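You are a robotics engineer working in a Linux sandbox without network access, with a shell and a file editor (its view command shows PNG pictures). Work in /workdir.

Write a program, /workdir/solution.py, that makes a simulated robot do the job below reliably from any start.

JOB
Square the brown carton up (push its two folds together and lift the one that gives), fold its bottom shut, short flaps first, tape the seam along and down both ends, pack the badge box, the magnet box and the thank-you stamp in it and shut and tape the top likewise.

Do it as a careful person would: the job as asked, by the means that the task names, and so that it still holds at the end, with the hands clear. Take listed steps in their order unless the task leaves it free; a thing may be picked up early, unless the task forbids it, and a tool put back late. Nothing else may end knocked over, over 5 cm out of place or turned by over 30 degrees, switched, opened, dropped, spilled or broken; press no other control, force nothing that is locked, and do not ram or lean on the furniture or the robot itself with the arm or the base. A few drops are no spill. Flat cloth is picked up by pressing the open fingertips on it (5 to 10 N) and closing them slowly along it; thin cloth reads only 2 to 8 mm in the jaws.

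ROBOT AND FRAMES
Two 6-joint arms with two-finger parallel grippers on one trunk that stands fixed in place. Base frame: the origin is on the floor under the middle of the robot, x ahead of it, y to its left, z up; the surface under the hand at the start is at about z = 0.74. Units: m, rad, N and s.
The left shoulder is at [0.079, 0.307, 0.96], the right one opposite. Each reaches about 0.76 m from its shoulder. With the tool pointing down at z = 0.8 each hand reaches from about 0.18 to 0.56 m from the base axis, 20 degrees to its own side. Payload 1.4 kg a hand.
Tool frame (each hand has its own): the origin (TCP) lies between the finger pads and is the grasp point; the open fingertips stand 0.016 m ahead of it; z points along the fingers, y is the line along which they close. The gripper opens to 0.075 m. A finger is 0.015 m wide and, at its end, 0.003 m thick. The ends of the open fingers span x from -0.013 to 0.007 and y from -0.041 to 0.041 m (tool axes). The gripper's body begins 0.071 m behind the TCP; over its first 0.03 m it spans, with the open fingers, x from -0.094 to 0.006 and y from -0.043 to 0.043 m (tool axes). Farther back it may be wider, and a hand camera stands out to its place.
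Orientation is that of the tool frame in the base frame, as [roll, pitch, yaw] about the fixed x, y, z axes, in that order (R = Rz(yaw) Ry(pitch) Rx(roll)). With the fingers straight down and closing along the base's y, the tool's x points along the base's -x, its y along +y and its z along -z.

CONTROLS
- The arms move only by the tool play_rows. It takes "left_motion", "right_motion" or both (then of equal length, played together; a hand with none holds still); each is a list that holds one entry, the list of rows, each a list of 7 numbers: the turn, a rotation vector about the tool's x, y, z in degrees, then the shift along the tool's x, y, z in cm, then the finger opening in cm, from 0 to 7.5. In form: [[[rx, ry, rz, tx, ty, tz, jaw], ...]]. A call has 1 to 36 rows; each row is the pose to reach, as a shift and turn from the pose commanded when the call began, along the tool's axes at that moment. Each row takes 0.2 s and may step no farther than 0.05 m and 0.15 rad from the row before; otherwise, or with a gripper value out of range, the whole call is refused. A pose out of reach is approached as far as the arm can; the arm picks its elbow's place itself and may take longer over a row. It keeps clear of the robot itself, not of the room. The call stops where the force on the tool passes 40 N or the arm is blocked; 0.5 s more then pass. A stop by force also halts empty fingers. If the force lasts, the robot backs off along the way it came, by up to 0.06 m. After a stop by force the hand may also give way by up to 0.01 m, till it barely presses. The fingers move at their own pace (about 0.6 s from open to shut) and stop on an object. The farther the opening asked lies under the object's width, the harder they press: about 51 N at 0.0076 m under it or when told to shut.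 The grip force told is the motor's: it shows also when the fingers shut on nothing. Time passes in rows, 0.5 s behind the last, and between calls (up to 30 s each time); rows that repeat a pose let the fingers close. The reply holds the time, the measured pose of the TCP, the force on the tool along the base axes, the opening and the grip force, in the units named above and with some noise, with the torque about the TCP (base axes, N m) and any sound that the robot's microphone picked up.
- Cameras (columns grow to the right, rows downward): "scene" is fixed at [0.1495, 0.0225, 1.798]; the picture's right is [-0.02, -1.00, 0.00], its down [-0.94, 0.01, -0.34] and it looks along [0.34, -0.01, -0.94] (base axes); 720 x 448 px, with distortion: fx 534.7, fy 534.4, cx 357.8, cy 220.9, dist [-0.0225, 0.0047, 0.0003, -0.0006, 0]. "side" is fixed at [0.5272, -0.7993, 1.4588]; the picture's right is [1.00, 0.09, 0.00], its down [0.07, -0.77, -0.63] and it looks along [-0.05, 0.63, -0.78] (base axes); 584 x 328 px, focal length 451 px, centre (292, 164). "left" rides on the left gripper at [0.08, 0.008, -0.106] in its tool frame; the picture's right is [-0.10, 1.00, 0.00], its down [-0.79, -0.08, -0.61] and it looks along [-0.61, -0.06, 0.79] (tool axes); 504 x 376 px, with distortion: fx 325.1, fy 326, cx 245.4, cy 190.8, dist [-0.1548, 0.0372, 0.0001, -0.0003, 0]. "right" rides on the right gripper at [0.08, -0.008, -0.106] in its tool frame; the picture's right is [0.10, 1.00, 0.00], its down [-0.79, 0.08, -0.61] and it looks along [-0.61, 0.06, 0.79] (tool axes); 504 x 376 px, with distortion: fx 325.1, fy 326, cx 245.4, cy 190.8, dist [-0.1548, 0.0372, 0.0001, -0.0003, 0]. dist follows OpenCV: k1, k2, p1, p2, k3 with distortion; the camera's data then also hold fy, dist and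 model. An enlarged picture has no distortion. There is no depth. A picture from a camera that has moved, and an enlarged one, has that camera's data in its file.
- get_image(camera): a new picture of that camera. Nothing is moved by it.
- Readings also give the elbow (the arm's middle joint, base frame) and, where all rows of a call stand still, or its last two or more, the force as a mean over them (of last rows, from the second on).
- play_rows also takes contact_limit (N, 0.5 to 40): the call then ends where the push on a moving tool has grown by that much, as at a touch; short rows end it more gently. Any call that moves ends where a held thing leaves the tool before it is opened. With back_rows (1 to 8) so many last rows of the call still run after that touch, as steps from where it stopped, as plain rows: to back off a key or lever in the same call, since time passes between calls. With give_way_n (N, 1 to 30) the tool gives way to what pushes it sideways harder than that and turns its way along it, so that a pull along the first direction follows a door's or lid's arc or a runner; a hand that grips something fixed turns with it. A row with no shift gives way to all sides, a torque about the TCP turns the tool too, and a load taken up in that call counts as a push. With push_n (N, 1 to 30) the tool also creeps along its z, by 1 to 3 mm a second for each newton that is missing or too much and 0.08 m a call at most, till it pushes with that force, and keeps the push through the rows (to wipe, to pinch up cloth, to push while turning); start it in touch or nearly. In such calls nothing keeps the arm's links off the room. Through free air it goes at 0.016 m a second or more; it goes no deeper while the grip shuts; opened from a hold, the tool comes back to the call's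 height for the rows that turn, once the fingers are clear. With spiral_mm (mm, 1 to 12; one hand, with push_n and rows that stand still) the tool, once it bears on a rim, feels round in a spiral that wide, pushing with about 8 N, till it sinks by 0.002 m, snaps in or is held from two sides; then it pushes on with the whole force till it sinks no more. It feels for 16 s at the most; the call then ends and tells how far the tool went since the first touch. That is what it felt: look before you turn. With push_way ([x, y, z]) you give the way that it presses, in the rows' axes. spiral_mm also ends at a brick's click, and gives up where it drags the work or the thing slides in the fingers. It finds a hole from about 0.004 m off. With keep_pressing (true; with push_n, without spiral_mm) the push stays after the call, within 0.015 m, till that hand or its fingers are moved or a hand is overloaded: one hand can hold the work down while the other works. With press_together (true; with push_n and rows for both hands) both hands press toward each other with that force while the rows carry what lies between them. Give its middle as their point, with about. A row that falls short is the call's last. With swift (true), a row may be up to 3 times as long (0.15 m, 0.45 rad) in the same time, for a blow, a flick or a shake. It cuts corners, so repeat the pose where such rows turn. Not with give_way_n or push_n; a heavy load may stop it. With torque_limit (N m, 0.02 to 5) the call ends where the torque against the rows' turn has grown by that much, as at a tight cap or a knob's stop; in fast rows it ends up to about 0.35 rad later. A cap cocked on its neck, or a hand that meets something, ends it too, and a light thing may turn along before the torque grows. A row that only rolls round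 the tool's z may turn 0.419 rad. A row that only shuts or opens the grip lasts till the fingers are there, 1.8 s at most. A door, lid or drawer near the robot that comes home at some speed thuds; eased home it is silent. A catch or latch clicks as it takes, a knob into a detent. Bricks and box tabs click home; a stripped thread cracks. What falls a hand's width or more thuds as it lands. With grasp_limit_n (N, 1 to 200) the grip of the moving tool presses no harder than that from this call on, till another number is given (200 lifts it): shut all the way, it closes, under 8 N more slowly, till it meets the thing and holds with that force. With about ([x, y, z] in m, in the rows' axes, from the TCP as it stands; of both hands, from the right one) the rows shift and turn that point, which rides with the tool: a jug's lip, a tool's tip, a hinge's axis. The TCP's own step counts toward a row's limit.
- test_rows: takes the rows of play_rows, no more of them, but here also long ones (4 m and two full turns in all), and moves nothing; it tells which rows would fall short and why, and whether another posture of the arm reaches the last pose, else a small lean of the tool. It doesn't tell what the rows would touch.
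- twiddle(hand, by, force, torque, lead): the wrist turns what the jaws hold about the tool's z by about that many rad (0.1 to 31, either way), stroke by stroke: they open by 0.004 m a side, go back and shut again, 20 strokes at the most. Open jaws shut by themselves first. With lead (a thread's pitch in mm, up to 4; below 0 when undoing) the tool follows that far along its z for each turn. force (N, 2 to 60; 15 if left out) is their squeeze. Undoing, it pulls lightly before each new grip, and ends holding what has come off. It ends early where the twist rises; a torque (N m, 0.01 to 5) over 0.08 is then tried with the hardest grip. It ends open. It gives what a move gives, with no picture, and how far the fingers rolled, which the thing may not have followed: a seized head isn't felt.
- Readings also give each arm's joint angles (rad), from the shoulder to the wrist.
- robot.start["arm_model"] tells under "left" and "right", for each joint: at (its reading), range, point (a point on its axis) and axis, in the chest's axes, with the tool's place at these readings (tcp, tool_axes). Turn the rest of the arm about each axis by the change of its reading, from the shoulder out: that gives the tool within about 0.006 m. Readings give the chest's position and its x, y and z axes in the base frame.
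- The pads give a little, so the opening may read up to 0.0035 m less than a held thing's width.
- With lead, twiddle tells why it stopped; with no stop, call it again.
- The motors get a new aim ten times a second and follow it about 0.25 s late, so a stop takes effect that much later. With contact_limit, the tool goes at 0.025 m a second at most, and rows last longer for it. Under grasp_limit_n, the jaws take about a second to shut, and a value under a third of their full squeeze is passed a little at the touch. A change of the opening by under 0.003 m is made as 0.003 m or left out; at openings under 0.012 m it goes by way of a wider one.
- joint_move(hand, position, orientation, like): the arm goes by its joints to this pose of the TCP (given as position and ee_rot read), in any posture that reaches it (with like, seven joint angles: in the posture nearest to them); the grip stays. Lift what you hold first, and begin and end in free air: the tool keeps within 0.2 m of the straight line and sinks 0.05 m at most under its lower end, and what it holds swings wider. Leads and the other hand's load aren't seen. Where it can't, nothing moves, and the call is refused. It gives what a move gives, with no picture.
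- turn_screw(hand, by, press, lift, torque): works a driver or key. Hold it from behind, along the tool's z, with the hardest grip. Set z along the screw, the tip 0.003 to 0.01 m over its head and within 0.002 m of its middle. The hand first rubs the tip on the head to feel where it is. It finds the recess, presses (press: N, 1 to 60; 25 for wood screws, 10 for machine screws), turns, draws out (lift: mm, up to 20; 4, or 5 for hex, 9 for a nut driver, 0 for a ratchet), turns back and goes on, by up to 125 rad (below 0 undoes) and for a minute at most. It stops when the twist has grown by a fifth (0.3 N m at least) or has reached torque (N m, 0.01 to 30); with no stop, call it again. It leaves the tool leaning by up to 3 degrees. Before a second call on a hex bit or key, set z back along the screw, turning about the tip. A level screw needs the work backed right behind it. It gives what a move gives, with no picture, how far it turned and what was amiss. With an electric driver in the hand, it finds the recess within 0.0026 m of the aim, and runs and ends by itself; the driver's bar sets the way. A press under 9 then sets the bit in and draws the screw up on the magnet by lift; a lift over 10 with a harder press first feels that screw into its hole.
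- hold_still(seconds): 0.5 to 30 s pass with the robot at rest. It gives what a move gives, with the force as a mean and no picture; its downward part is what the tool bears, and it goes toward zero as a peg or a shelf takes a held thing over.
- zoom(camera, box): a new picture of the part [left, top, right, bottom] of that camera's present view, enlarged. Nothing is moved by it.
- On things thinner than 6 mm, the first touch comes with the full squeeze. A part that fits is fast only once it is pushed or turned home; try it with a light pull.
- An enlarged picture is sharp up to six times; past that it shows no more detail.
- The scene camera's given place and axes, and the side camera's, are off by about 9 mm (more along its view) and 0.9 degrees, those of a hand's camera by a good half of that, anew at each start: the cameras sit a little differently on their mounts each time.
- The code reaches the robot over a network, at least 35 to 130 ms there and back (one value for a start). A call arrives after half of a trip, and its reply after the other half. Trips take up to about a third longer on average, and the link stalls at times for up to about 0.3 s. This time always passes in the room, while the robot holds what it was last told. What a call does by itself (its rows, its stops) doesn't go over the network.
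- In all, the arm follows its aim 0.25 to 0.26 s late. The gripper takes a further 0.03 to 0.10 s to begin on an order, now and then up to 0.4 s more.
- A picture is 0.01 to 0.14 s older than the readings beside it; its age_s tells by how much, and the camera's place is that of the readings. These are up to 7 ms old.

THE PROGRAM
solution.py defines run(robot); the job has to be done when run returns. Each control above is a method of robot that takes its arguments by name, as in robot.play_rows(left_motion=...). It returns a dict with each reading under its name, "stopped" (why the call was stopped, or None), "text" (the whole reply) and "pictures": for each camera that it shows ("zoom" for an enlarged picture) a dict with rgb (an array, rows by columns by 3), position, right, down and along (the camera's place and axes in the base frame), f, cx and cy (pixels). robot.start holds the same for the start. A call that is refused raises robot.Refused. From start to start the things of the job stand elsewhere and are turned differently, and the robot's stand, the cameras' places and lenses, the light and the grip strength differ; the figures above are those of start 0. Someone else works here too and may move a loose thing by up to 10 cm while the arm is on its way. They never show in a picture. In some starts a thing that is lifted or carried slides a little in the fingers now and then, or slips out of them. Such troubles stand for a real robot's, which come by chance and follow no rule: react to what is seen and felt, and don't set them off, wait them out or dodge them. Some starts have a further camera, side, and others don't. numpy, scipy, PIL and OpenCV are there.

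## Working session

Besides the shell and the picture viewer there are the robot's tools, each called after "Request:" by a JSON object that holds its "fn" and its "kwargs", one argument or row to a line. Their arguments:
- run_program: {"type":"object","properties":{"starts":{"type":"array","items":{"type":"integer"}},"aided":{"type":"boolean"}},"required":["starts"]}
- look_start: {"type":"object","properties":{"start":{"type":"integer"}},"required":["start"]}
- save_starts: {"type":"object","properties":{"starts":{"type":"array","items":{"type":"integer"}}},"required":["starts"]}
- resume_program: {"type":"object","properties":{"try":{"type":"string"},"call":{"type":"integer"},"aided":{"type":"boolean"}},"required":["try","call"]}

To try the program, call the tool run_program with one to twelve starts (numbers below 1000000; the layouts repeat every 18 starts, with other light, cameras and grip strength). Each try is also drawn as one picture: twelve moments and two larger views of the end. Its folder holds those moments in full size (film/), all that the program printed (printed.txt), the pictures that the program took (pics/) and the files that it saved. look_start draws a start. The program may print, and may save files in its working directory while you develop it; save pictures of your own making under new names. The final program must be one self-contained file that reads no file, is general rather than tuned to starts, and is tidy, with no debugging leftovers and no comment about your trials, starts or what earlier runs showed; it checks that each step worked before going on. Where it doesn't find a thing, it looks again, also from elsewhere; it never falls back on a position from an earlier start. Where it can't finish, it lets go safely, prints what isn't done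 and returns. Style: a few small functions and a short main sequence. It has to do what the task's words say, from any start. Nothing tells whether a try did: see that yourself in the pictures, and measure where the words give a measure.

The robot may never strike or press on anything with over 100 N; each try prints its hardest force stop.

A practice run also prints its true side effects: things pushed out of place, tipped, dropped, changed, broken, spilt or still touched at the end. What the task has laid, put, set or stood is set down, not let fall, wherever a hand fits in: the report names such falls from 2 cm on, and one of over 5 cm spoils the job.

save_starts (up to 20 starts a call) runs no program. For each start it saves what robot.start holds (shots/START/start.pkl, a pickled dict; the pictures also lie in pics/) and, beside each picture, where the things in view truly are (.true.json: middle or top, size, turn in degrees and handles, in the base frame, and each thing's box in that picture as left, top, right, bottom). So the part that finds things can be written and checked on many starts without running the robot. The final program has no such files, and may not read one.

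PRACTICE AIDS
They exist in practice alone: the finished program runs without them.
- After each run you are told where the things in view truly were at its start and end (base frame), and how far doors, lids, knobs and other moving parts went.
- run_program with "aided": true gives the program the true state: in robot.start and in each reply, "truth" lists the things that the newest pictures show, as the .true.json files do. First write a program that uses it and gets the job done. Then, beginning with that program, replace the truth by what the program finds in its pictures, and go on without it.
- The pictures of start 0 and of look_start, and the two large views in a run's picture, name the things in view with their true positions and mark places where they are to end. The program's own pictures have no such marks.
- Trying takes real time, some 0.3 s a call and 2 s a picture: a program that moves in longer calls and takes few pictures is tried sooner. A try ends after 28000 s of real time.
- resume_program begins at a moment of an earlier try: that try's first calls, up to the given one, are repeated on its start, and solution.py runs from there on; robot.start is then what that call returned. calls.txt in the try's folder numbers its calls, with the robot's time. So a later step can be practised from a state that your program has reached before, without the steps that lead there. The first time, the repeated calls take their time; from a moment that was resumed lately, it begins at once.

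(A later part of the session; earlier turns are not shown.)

Request:
{"fn": "run_program", "kwargs": {
  "starts": [94,99,100,101],
  "aided": true
}}

```text
start 94: the program ran to its end; ended at 570 s after 363 calls; force stops 0; side effects: none; picture: runs/133_start94/film.png
truly, at the start (base frame, m): brown carton middle [0.392, -0.045, 0.742], turned -72.0 degrees; badge box middle [0.528, 0.114, 0.755], turned -4.0 degrees; brown carton inside top [0.35, -0.058, 0.818], turned -72.0 degrees; magnet box middle [0.347, 0.152, 0.757], turned -2.0 degrees; thank-you stamp middle [0.393, 0.279, 0.752], turned 84.0 degrees; brown carton left bottom flap middle [0.3, -0.037, 0.748], turned to 0.0 degrees (shut 90.0, open 0.0); brown carton front bottom flap middle [0.307, -0.072, 0.742], turned to 0.0 degrees (shut 90.0, open 0.0); brown carton left wall middle [0.381, -0.011, 0.748], turned to 2.0 degrees (shut 90.0, open 0.0); brown carton back bottom flap middle [0.353, -0.215, 0.751], turned to 0.0 degrees (shut 90.0, open 0.0); brown carton left top flap middle [0.462, 0.015, 0.748], turned to 0.0 degrees (shut 90.0, open 0.0); brown carton back wall middle [0.438, -0.188, 0.751], turned to 178.0 degrees (shut 90.0, open 0.0); brown carton front top flap middle [0.477, -0.018, 0.742], turned to 0.0 degrees (shut 90.0, open 0.0); brown carton back top flap middle [0.522, -0.16, 0.751], turned to 0.0 degrees (shut 90.0, open 0.0); leaflet middle [0.705, -0.039, 0.873], turned -91.0 degrees; teal tape gun middle [0.397, -0.436, 0.769], turned 2.0 degrees
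truly, at the end (base frame, m): brown carton middle [0.371, 0.037, 0.866], turned -166.0 degrees; badge box middle [0.489, 0.328, 0.755], turned 0.0 degrees; brown carton inside top [0.389, -0.038, 0.911], turned -166.0 degrees; magnet box middle [0.391, 0.326, 0.757], turned 1.0 degrees; thank-you stamp middle [0.285, 0.323, 0.752], turned 1.0 degrees; brown carton back bottom flap middle [0.333, -0.115, 0.955], turned to -5.4 degrees (shut 90.0, open 0.0); teal tape gun middle [0.397, -0.436, 0.769], turned 2.0 degrees; brown carton back wall middle [0.332, -0.111, 0.866], turned to 118.8 degrees (shut 90.0, open 0.0); brown carton right bottom flap middle [0.243, -0.062, 0.951], turned to -0.2 degrees (shut 90.0, open 0.0); brown carton front bottom flap middle [0.371, 0.036, 0.955], turned to 0.9 degrees (shut 90.0, open 0.0); brown carton right wall middle [0.243, -0.063, 0.866], turned to 61.2 degrees (shut 90.0, open 0.0); brown carton back top flap middle [0.332, -0.111, 0.778], turned to 0.2 degrees (shut 90.0, open 0.0); brown carton left bottom flap middle [0.461, -0.012, 0.951], turned to -0.7 degrees (shut 90.0, open 0.0); brown carton right top flap middle [0.243, -0.062, 0.782], turned to -0.1 degrees (shut 90.0, open 0.0); brown carton left wall middle [0.46, -0.012, 0.866], turned to 61.2 degrees (shut 90.0, open 0.0); brown carton front top flap middle [0.371, 0.036, 0.778], turned to 0.9 degrees (shut 90.0, open 0.0)
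truly, parts that move: brown carton left bottom flap turns from 90 (shut) to 0 (open) degrees: 0 at the start, -0.9 to 0 on the way, -0.7 at the end; brown carton front bottom flap turns from 90 (shut) to 0 (open) degrees: 0 at the start, 0 to 1.4 on the way, 0.9 at the end; brown carton left wall turns from 90 (shut) to 0 (open) degrees: 2 at the start, 2 to 135 on the way, 61.2 at the end; brown carton back bottom flap turns from 90 (shut) to 0 (open) degrees: 0 at the start, -22.1 to 0.4 on the way, -5.4 at the end; brown carton left top flap turns from 90 (shut) to 0 (open) degrees: 0 at the start, -0.1 to 0 on the way, -0.1 at the end; brown carton back wall turns from 90 (shut) to 0 (open) degrees: 178 at the start, 45 to 178 on the way, 118.8 at the end; brown carton front top flap turns from 90 (shut) to 0 (open) degrees: 0 at the start, 0 to 3 on the way, 0.9 at the end; brown carton back top flap turns from 90 (shut) to 0 (open) degrees: 0 at the start, 0 to 0.3 on the way, 0.2 at the end
square: the folds did not give
square: the folds did not give
square: the folds did not give
square: the folds did not give
square: the folds did not give
fold_short_flaps: the carton is not between the hands
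fold_short_flaps: the carton is not between the hands
fold_short_flaps: the carton is not between the hands
fold_short_flaps: the carton is not between the hands
fold_short_flaps: the carton is not between the hands
fold_short_flaps: the carton is not between the hands
fold_short_flaps: the carton is not between the hands

start 99: the program ran to its end; ended at 967 s after 616 calls; force stops 0; side effects: none; picture: runs/133_start99/film.png
truly, at the start (base frame, m): brown carton middle [0.307, -0.124, 0.742], turned -80.0 degrees; badge box middle [0.369, 0.185, 0.755], turned 85.0 degrees; brown carton inside top [0.264, -0.132, 0.818], turned -80.0 degrees; magnet box middle [0.422, 0.069, 0.757], turned -109.0 degrees; thank-you stamp middle [0.566, 0.084, 0.752], turned 137.0 degrees; brown carton back top flap middle [0.421, -0.256, 0.751], turned to 0.0 degrees (shut 90.0, open 0.0); brown carton back wall middle [0.334, -0.271, 0.751], turned to 178.0 degrees (shut 90.0, open 0.0); brown carton right top flap middle [0.424, -0.291, 0.744], turned to -0.0 degrees (shut 90.0, open 0.0); brown carton right wall middle [0.34, -0.306, 0.744], turned to 2.0 degrees (shut 90.0, open 0.0); brown carton back bottom flap middle [0.247, -0.287, 0.751], turned to 0.0 degrees (shut 90.0, open 0.0); brown carton right bottom flap middle [0.257, -0.321, 0.744], turned to -0.0 degrees (shut 90.0, open 0.0); brown carton front top flap middle [0.395, -0.108, 0.742], turned to 0.0 degrees (shut 90.0, open 0.0); brown carton left top flap middle [0.385, -0.074, 0.748], turned to 0.0 degrees (shut 90.0, open 0.0); brown carton left wall middle [0.301, -0.089, 0.748], turned to 2.0 degrees (shut 90.0, open 0.0); brown carton front bottom flap middle [0.22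, -0.14, 0.742], turned to 0.0 degrees (shut 90.0, open 0.0); brown carton left bottom flap middle [0.218, -0.104, 0.748], turned to 0.0 degrees (shut 90.0, open 0.0)
truly, at the end (base frame, m): brown carton middle [0.364, 0.032, 0.792], turned 19.0 degrees; badge box middle [0.387, -0.012, 0.76], turned -157.0 degrees; brown carton inside top [0.389, -0.041, 0.748], turned 19.0 degrees; magnet box middle [0.41, -0.067, 0.763], turned -162.0 degrees; thank-you stamp middle [0.389, -0.014, 0.788], turned -161.0 degrees; teal tape gun middle [0.454, -0.502, 0.769], turned 27.0 degrees; brown carton left top flap middle [0.321, -0.062, 0.833], turned to 98.7 degrees (shut 90.0, open 0.0); brown carton back top flap middle [0.407, -0.075, 0.843], turned to 90.6 degrees (shut 90.0, open 0.0); brown carton back wall middle [0.419, -0.112, 0.792], turned to 92.6 degrees (shut 90.0, open 0.0); brown carton left wall middle [0.286, -0.076, 0.792], turned to 87.4 degrees (shut 90.0, open 0.0); brown carton front top flap middle [0.377, -0.004, 0.843], turned to 90.5 degrees (shut 90.0, open 0.0); brown carton left bottom flap middle [0.321, -0.062, 0.75], turned to 96.5 degrees (shut 90.0, open 0.0)
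truly, parts that move: brown carton back top flap turns from 90 (shut) to 0 (open) degrees: 0 at the start, -1 to 90.7 on the way, 90.6 at the end; brown carton back wall turns from 90 (shut) to 0 (open) degrees: 178 at the start, 45 to 178 on the way, 92.6 at the end; brown carton right top flap turns from 90 (shut) to 0 (open) degrees: -0 at the start, -0.1 to 168.2 on the way, 100.9 at the end; brown carton right wall turns from 90 (shut) to 0 (open) degrees: 2 at the start, 2 to 135 on the way, 87.4 at the end; brown carton back bottom flap turns from 90 (shut) to 0 (open) degrees: 0 at the start, -22.6 to 90.6 on the way, 90 at the end; brown carton right bottom flap turns from 90 (shut) to 0 (open) degrees: -0 at the start, -0 to 169.2 on the way, 89.7 at the end; brown carton front top flap turns from 90 (shut) to 0 (open) degrees: 0 at the start, -0.9 to 90.5 on the way, 90.5 at the end; brown carton left top flap turns from 90 (shut) to 0 (open) degrees: 0 at the start, 0 to 168.9 on the way, 98.7 at the end
tape: stopped in row 9 (right hand): the held thing left the tool; the commanded pose is now the measured one
tape: stopped in row 6 (right hand): the held thing left the tool; the commanded pose is now the measured one
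tape: stopped in row 9 (right hand): the held thing left the tool; the commanded pose is now the measured one

start 100: the program ran to its end; ended at 853 s after 509 calls; force stops 0; side effects: none; picture: runs/133_start100/film.png
truly, at the start (base frame, m): brown carton middle [0.362, 0.053, 0.742], turned -65.0 degrees; badge box middle [0.246, 0.251, 0.755], turned 80.0 degrees; brown carton inside top [0.321, 0.034, 0.818], turned -65.0 degrees; magnet box middle [0.365, 0.293, 0.757], turned 99.0 degrees; thank-you stamp middle [0.577, 0.172, 0.752], turned -45.0 degrees; brown carton front bottom flap middle [0.281, 0.016, 0.742], turned to 0.0 degrees (shut 90.0, open 0.0); brown carton left bottom flap middle [0.27, 0.049, 0.748], turned to 0.0 degrees (shut 90.0, open 0.0); brown carton back bottom flap middle [0.345, -0.12, 0.751], turned to 0.0 degrees (shut 90.0, open 0.0); brown carton left wall middle [0.347, 0.085, 0.748], turned to 2.0 degrees (shut 90.0, open 0.0); brown carton right bottom flap middle [0.363, -0.15, 0.744], turned to -0.0 degrees (shut 90.0, open 0.0); brown carton back wall middle [0.425, -0.083, 0.751], turned to 178.0 degrees (shut 90.0, open 0.0); brown carton left top flap middle [0.424, 0.121, 0.748], turned to 0.0 degrees (shut 90.0, open 0.0); brown carton right wall middle [0.44, -0.115, 0.744], turned to 2.0 degrees (shut 90.0, open 0.0); brown carton front top flap middle [0.442, 0.091, 0.742], turned to 0.0 degrees (shut 90.0, open 0.0); brown carton back top flap middle [0.506, -0.045, 0.751], turned to 0.0 degrees (shut 90.0, open 0.0); teal tape gun middle [0.409, -0.388, 0.769], turned 14.0 degrees
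truly, at the end (base frame, m): brown carton middle [0.35, 0.042, 0.866], turned -163.0 degrees; badge box middle [0.413, 0.325, 0.755], turned 0.0 degrees; brown carton inside top [0.373, -0.031, 0.911], turned -163.0 degrees; magnet box middle [0.313, 0.324, 0.757], turned -180.0 degrees; thank-you stamp middle [0.51, 0.325, 0.752], turned 0.0 degrees; brown carton back bottom flap middle [0.38, -0.078, 0.94], turned to 52.3 degrees (shut 90.0, open 0.0); brown carton back wall middle [0.389, -0.107, 0.866], turned to 92.6 degrees (shut 90.0, open 0.0); brown carton right bottom flap middle [0.299, -0.055, 0.908], turned to 97.7 degrees (shut 90.0, open 0.0); brown carton right wall middle [0.263, -0.065, 0.866], turned to 87.4 degrees (shut 90.0, open 0.0); teal tape gun middle [0.381, -0.141, 0.789], turned 17.0 degrees; brown carton front bottom flap middle [0.359, 0.014, 0.941], turned to 51.8 degrees (shut 90.0, open 0.0); brown carton back top flap middle [0.389, -0.106, 0.778], turned to 1.6 degrees (shut 90.0, open 0.0); brown carton right top flap middle [0.263, -0.065, 0.782], turned to 0.1 degrees (shut 90.0, open 0.0); brown carton left bottom flap middle [0.44, -0.009, 0.908], turned to 97.4 degrees (shut 90.0, open 0.0); brown carton front top flap middle [0.35, 0.042, 0.778], turned to 0.3 degrees (shut 90.0, open 0.0)
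truly, parts that move: brown carton front bottom flap turns from 90 (shut) to 0 (open) degrees: 0 at the start, -1.5 to 90.5 on the way, 51.8 at the end; brown carton left bottom flap turns from 90 (shut) to 0 (open) degrees: 0 at the start, 0 to 166.1 on the way, 97.4 at the end; brown carton back bottom flap turns from 90 (shut) to 0 (open) degrees: 0 at the start, -21 to 90.5 on the way, 52.3 at the end; brown carton left wall turns from 90 (shut) to 0 (open) degrees: 2 at the start, 2 to 135 on the way, 87.4 at the end; brown carton right bottom flap turns from 90 (shut) to 0 (open) degrees: -0 at the start, -0.1 to 168.8 on the way, 97.7 at the end; brown carton back wall turns from 90 (shut) to 0 (open) degrees: 178 at the start, 45 to 178 on the way, 92.6 at the end; brown carton left top flap turns from 90 (shut) to 0 (open) degrees: 0 at the start, 0 to 0 on the way, 0 at the end; brown carton right wall turns from 90 (shut) to 0 (open) degrees: 2 at the start, 2 to 135 on the way, 87.4 at the end
tape: stopped in row 9 (right hand): the held thing left the tool; the commanded pose is now the measured one
tape: the tape gun is not in the fingers
tape: the tape gun is not in the fingers
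tape: the tape gun is not in the fingers
tape: the tape gun is not in the fingers
tape: the tape gun is nowhere to be seen
tape: the tape gun is nowhere to be seen

start 101: the program ran to its end; ended at 855 s after 538 calls; force stops 0; side effects: none; picture: runs/133_start101/film.png
truly, at the start (base frame, m): brown carton middle [0.303, -0.123, 0.742], turned -87.0 degrees; badge box middle [0.312, 0.106, 0.755], turned -67.0 degrees; brown carton inside top [0.258, -0.126, 0.818], turned -87.0 degrees; magnet box middle [0.463, 0.123, 0.757], turned 70.0 degrees; thank-you stamp middle [0.556, 0.092, 0.752], turned 66.0 degrees; brown carton back top flap middle [0.399, -0.269, 0.751], turned to 0.0 degrees (shut 90.0, open 0.0); brown carton back wall middle [0.31, -0.273, 0.751], turned to 178.0 degrees (shut 90.0, open 0.0); brown carton right top flap middle [0.397, -0.304, 0.744], turned to -0.0 degrees (shut 90.0, open 0.0); brown carton front top flap middle [0.392, -0.119, 0.742], turned to 0.0 degrees (shut 90.0, open 0.0); brown carton right wall middle [0.312, -0.308, 0.744], turned to 2.0 degrees (shut 90.0, open 0.0); brown carton left top flap middle [0.386, -0.084, 0.748], turned to 0.0 degrees (shut 90.0, open 0.0); brown carton left wall middle [0.301, -0.088, 0.748], turned to 2.0 degrees (shut 90.0, open 0.0); brown carton back bottom flap middle [0.222, -0.278, 0.751], turned to 0.0 degrees (shut 90.0, open 0.0); brown carton right bottom flap middle [0.227, -0.312, 0.744], turned to -0.0 degrees (shut 90.0, open 0.0); brown carton front bottom flap middle [0.214, -0.128, 0.742], turned to 0.0 degrees (shut 90.0, open 0.0); brown carton left bottom flap middle [0.216, -0.093, 0.748], turned to 0.0 degrees (shut 90.0,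 open 0.0)
truly, at the end (base frame, m): brown carton middle [0.362, 0.029, 0.792], turned 20.0 degrees; badge box middle [0.39, -0.014, 0.761], turned 24.0 degrees; brown carton inside top [0.388, -0.043, 0.748], turned 20.0 degrees; magnet box middle [0.411, -0.069, 0.763], turned 20.0 degrees; teal tape gun middle [0.463, -0.55, 0.769], turned -4.0 degrees; brown carton left top flap middle [0.322, -0.066, 0.835], turned to 96.0 degrees (shut 90.0, open 0.0); brown carton back top flap middle [0.408, -0.077, 0.843], turned to 90.5 degrees (shut 90.0, open 0.0); brown carton left wall middle [0.287, -0.081, 0.792], turned to 87.4 degrees (shut 90.0, open 0.0); brown carton back wall middle [0.421, -0.113, 0.792], turned to 92.6 degrees (shut 90.0, open 0.0); brown carton front top flap middle [0.375, -0.007, 0.843], turned to 90.5 degrees (shut 90.0, open 0.0); brown carton left bottom flap middle [0.322, -0.066, 0.748], turned to 94.0 degrees (shut 90.0, open 0.0)
truly, parts that move: brown carton back top flap turns from 90 (shut) to 0 (open) degrees: 0 at the start, -2 to 90.6 on the way, 90.5 at the end; brown carton back wall turns from 90 (shut) to 0 (open) degrees: 178 at the start, 45 to 178 on the way, 92.6 at the end; brown carton right top flap turns from 90 (shut) to 0 (open) degrees: -0 at the start, -0.1 to 167.1 on the way, 98.5 at the end; brown carton front top flap turns from 90 (shut) to 0 (open) degrees: 0 at the start, -0.9 to 90.5 on the way, 90.5 at the end; brown carton right wall turns from 90 (shut) to 0 (open) degrees: 2 at the start, 2 to 135 on the way, 87.4 at the end; brown carton left top flap turns from 90 (shut) to 0 (open) degrees: 0 at the start, -0.1 to 164.4 on the way, 96 at the end; brown carton left wall turns from 90 (shut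) to 0 (open) degrees: 2 at the start, 2 to 135 on the way, 87.4 at the end; brown carton back bottom flap turns from 90 (shut) to 0 (open) degrees: 0 at the start, -21.9 to 90.6 on the way, 90 at the end
square: the folds did not give
```

```bash
cd /workdir && cut -c1-200 runs/133_start94/log.txt | head -150
```

```text
== calibrate #0 0s 
#1 1s calibrate |r[267 -69 981] e[0 0 0]0d F[0 0 -1] g75 
#2 3s calibrate 
#3 pic scene views_around
#4 pic scene find_flat
#5 5s survey |l[335 54 879] e[-6 0 -7]4d F[0 -1 2] g75 
#6 6s survey |l[340 50 889] e[-1 -3 2]1d F[1 0 2] g75 
#7 pic left survey
#8 8s survey |l[381 -73 882] e[1 -7 6]3d F[-2 3 -1] g75 
#9 8s survey |l[379 -66 878] e[-1 0 2]1d F[-1 2 0] g75 
#10 pic left survey
#11 9s survey |l[399 56 908] e[25 2 9]7d F[1 -1 1] g75 
#12 10s survey |l[386 52 904] e[12 -1 5]2d F[1 0 1] g75 
#13 pic left survey
#14 12s survey |l[380 -83 873] e[-4 -9 2]3d F[-3 4 -2] g75 
#15 13s survey |l[382 -79 876] e[-3 -5 5]2d F[-2 4 -1] g75 
#16 pic left survey
#17 14s survey |l[394 33 865] e[8 20 -18]5d F[3 -1 0] g75 
#18 15s survey |l[386 17 873] e[0 4 -10]2d F[2 -1 1] g75 
#19 pic left survey
#20 16s survey |l[319 -113 886] e[-16 -17 11]7d F[-2 3 -1] g75 
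#21 17s survey |l[334 -99 882] e[-2 -3 7]2d F[-2 3 -1] g75 
#22 pic left survey
#23 18s survey |l[407 -96 933] e[17 8 6]6d F[-4 4 0] g75 
#24 19s survey |l[394 -101 933] e[4 3 6]2d F[-4 4 -1] g75 
#25 pic left survey
#26 20s survey |l[339 -68 864] e[-7 5 -14]4d F[3 -2 1] g75 
#27 21s survey |l[345 -73 870] e[-2 1 -9]2d F[2 -1 0] g75 
#28 pic left survey
#29 22s survey |l[437 12 897] e[10 9 -8]6d F[-3 1 0] g75 
#30 23s survey |l[428 6 905] e[1 3 0]2d F[-2 1 0] g75 
#31 pic left survey
#32 25s survey 
#33 27s survey |r[330 -178 877] e[-6 -1 -4]4d F[1 1 1] g75 
#34 28s survey |r[337 -175 884] e[0 3 2]1d F[0 0 1] g75 
#35 pic right survey
#36 29s survey |r[330 -14 921] e[-2 2 -4]4d F[1 -2 0] g75 
#37 30s survey |r[330 -18 925] e[-3 -2 0]2d F[0 -3 -1] g75 
#38 pic right survey
#39 31s survey |r[401 -151 885] e[2 -11 2]5d F[3 2 0] g75 
#40 32s survey |r[401 -143 883] e[2 -3 -1]2d F[2 1 0] g75 
#41 pic right survey
#42 34s survey |r[372 -112 873] e[4 1 1]4d F[-1 -2 0] g75 
#43 34s survey |r[367 -114 875] e[0 -1 2]1d F[-2 -3 0] g75 
#44 pic right survey
#45 36s survey |r[383 -218 871] e[3 -12 -14]4d F[3 0 -1] g75 
#46 37s survey |r[384 -210 876] e[3 -5 -9]1d F[3 -1 0] g75 
#47 pic right survey
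#48 38s survey |r[390 -172 866] e[-6 -6 -9]4d F[3 -1 -1] g75 
#49 39s survey |r[396 -171 866] e[-1 -5 -8]2d F[3 -2 -1] g75 
#50 pic right survey
#51 40s survey |r[324 -172 879] e[-8 0 -9]3d F[2 -1 0] g75 
#52 41s survey |r[333 -172 884] e[0 0 -4]2d F[2 0 -1] g75 
#53 pic right survey
#54 42s survey |r[333 -98 878] e[-4 7 0]3d F[-2 -2 0] g75 
#55 43s survey |r[334 -106 874] e[-3 1 -3]1d F[-1 -1 -1] g75 
#56 pic right survey
#57 45s survey |r[409 -55 880] e[4 4 3]3d F[-2 -3 -1] g75 
#58 45s survey |r[405 -59 881] e[-1 0 4]2d F[-3 -2 -1] g75 
#59 pic right survey
#60 47s survey 
#61 pic scene calibrate
  cal seen 0.75 matched 0.94 z [0.4 -0.2 0.1 -0.2 0.2 -0.9 0.0 -0.8 -0.4 -0.2 0.6 -0.1 -0.8 0.2 0.3 0.0 0.3 -0.3 0.0 -1.3 -1.0 0.4 0.2 0.4 0.1 -0.5 0.9 1.3 0.0 -0.8 0.0 -0.1 0.2 -0.4 -0.1 -0.1 1.4 -0.
  gauge [-12.1  -0.4  -0.2]
#62 50s calibrate 
#63 51s calibrate 
== clear_table #63 51s 
#64 pic scene clear_table
#65 54s reach_for |l[379 251 845] e[-1 0 -2]1d F[1 0 1] g75 
#66 pic left reach_for
  item thank-you stamp [385 281] err [2 3] -1
#67 56s reach_for |l[382 280 780] e[-3 -1 -2]1d F[1 0 2] g75 
#68 57s reach_for |l[383 281 780] e[-1 0 -2]0d F[2 0 0] g75 
#69 58s reach_for |l[383 281 745] e[-2 0 -2]0d F[0 0 1] g75 
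#70 62s take |l[383 282 743] e[-2 0 -4]1d F[-1 0 5] g40 
#71 66s set_aside |l[277 325 793] e[-3 0 -1]2d F[2 1 -1] g40 
#72 67s set_aside |l[275 325 746] e[-4 0 -3]1d F[0 1 1] g40 
#73 69s let_go |l[276 325 746] e[-4 0 -3]1d F[0 0 1] g75 
#74 70s set_aside |l[286 326 829] e[6 1 0]2d F[-1 0 -1] g75 
#75 72s reach_for |l[310 149 852] e[-2 -1 -2]0d F[-2 1 0] g75 
#76 pic left reach_for
  item magnet box [335 153] err [-1 1] 0
#77 73s reach_for |l[330 156 785] e[-5 2 -4]1d F[-1 0 0] g75 
#78 74s reach_for |l[332 155 786] e[-3 1 -3]1d F[0 0 -2] g75 
#79 75s reach_for |l[334 152 789] e[-1 -1 0]0d F[0 0 -1] g75 
#80 77s reach_for |l[332 153 753] e[-3 -1 -1]0d F[0 0 1] g75 
#81 80s take |l[333 153 753] e[-3 0 -1]0d F[1 0 5] g44 
#82 82s set_aside |l[380 327 798] e[0 2 -3]1d F[-3 1 0] g44 
#83 84s set_aside |l[376 328 753] e[-4 3 -3]1d F[0 0 0] g44 
#84 86s let_go |l[376 329 753] e[-4 4 -3]1d F[0 -1 0] g75 
#85 87s set_aside |l[384 328 834] e[4 3 -2]1d F[0 1 -2] g75 
#86 89s reach_for |l[477 113 842] e[-1 -4 0]1d F[-5 2 -1] g75 
#87 pic left reach_for
  item badge box [516 117] err [0 4] 0
#88 91s reach_for |l[515 117 783] e[-4 1 0]1d F[-5 2 0] g75 
#89 92s reach_for |l[522 116 785] e[2 -1 1]0d F[-5 1 0] g75 
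#90 93s reach_for |l[517 118 745] e[-2 1 -4]1d F[1 -1 1] g75 
#91 97s take |l[517 119 744] e[-2 2 -4]1d F[-1 -1 4] g49 
#92 100s set_aside |l[477 328 787] e[-5 3 -8]2d F[3 0 -1] g49 
#93 101s set_aside |l[478 328 748] e[-5 3 -2]1d F[0 0 1] g49 
#94 103s let_go |l[479 328 748] e[-3 3 -3]0d F[0 -1 0] g75 
#95 104s set_aside |l[488 328 829] e[5 3 -1]1d F[-1 0 -2] g75 
== square #95 104s 
#96 106s rest 
#97 pic scene find_lying
  lying [ 402.7 -116.5   17.6    3.6] 1.0 [0.41, 0.53, 0.55, 1.0, 1.0] true 
#98 pic scene views_around
#99 pic scene find_flat
  flat [ 402.7 -116.7   17.6] err [0 0] 0.0
#100 111s slide_flat |l[380 -12 828] e[-6 0 -2]1d F[-2 2 0] g0 |r[416 -221 828] e[-3 -1 -2]1d F[1 0 2] g0 
#101 113s slide_flat |l[380 -11 752] e[-6 2 1]1d F[0 0 7] g0 |r[410 -222 752] e[-8 -1 1]2d F[-1 -2 11] g0 
#102 116s slide_flat |l[405 26 752] e[4 -2 1]1d F[3 -4 4] g0 |r[375 -184 754] e[6 -5 3]2d F[4 -2 4] g0 
#103 117s slide_flat |l[407 25 821] e[5 -3 1]1d F[-1 0 -2] g0 |r[375 -181 821] e[6 -2 1]2d F[-1 1 -1] g0 
#104 120s rest 
#105 pic scene views_around
#106 pic scene find_flat
  flat [397.5 -86.    2.4] err [0 -1] 0.1
#107 123s bend_corners |l[382 135 835] e[-6 3 -6]2d F[0 1 0] g0 |r[402 -303 848] e[-5 1 -5]1d F[-3 0 0] g0 
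#108 125s bend_corners |l[386 118 754] e[-3 1 -3]1d F[1 0 1] g0 |r[404 -289 766] e[-2 0 -1]0d F[1 0 1] g0 
#109 126s bend_corners |l[382 112 740] e[-7 2 0]1d F[-4 3 8] g0 |r[402 -286 738] e[-3 0 0]0d F[0 -1 8] g0 
  level [-0.002 -0.002]
#110 129s bend_corners |l[383 114 740] e[-6 1 0]1d F[-2 2 5] g0 |r[401 -259 742] e[-3 2 -4]1d F[3 -2 -1] g0 
#111 130s folds_give |l[382 112 740] e[-7 0 0]1d F[-2 7 4] g0 |r[400 -260 742] e[-5 3 -4]1d F[2 -6 -2] g0 
  span 0.3727378553822126
#112 133s folds_give |l[383 113 737] e[-6 0 -3]2d F[-2 24 0] g0 |r[401 -258 761] e[-4 3 -2]1d F[1 -23 -1] g0 
#113 135s folds_give |l[385 113 738] e[-4 1 -3]1d F[2 22 -2] g0 |r[406 -254 803] e[2 -11 -4]2d F[0 -21 2] g0 
  span 24 0.3725430934935762 0.37270083422430217
#114 138s folds_give |l[388 113 739] e[-1 0 -1]1d F[-4 5 4] g0 |r[402 -260 745] e[-3 3 -1]0d F[-2 -6 2] g0 
  span 0.3730643974941197
#115 140s folds_give |l[387 114 736] e[-2 1 -3]2d F[-2 28 -1] g0 |r[401 -258 760] e[-3 4 -4]1d F[2 -28 -1] g0 
#116 142s folds_give |l[388 114 737] e[-1 1 -3]1d F[2 25 -3] g0 |r[410 -253 805] e[6 -10 -2]2d F[2 -26 3] g0 
  span 28 0.3724876372963038 0.3732646030186569
#117 145s folds_give |l[389 113 739] e[0 1 -1]1d F[-3 5 4] g0 |r[403 -259 745] e[-2 4 -1]1d F[-2 -5 0] g0 
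  span 0.3728726420515137
#118 148s folds_give |l[388 114 736] e[-1 1 -3]2d F[-1 30 1] g0 |r[403 -257 762] e[-1 4 -2]1d F[2 -30 0] g0 
#119 150s folds_give |l[389 114 737] e[0 2 -3]1d F[2 28 -4] g0 |r[410 -253 804] e[5 -10 -3]2d F[1 -28 4] g0 
  span 30 0.3725704091549105 0.3734823723658753
#120 152s bend_corners |l[391 123 740] e[2 0 0]1d F[0 -1 1] g0 |r[402 -273 749] e[-3 0 -1]1d F[-2 1 1] g0 
  TROUBLE square the folds did not give
#121 154s let_go |l[391 119 744] e[2 -3 4]1d F[-1 -2 2] g10 |r[402 -273 749] e[-3 0 -1]0d F[-3 1 1] g0 
#122 155s let_go |l[391 119 744] e[2 -3 4]1d F[-1 -2 2] g10 |r[402 -273 749] e[-3 0 -1]0d F[-1 2 1] g10 
#123 157s withdraw |l[392 118 745] e[1 -1 1]0d F[-1 0 -1] g10 |r[398 -274 747] e[-4 -1 -2]1d F[0 0 1] g10 
#124 158s withdraw |l[391 133 775] e[1 -1 -3]0d F[0 -1 -1] g10 |r[401 -282 784] e[-2 -1 -3]1d F[0 1 -2] g10 
#125 160s withdraw |l[391 134 983] e[1 0 1]1d F[-1 -1 -2] g10 |r[410 -282 990] e[7 -1 -2]2d F[-3 0 -2] g10 
#126 162s back_off |r[411 -282 990] e[7 -1 -2]2d F[-3 1 -1] g10 
#127 163s back_off 
#128 pic scene find_lying
  lying [403.1 -73.5   1.5   5.5] 0.99 [0.34, 0.55, 0.58, 0.99, 0.99] true 
#129 pic scene views_around
#130 pic scene find_flat
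```

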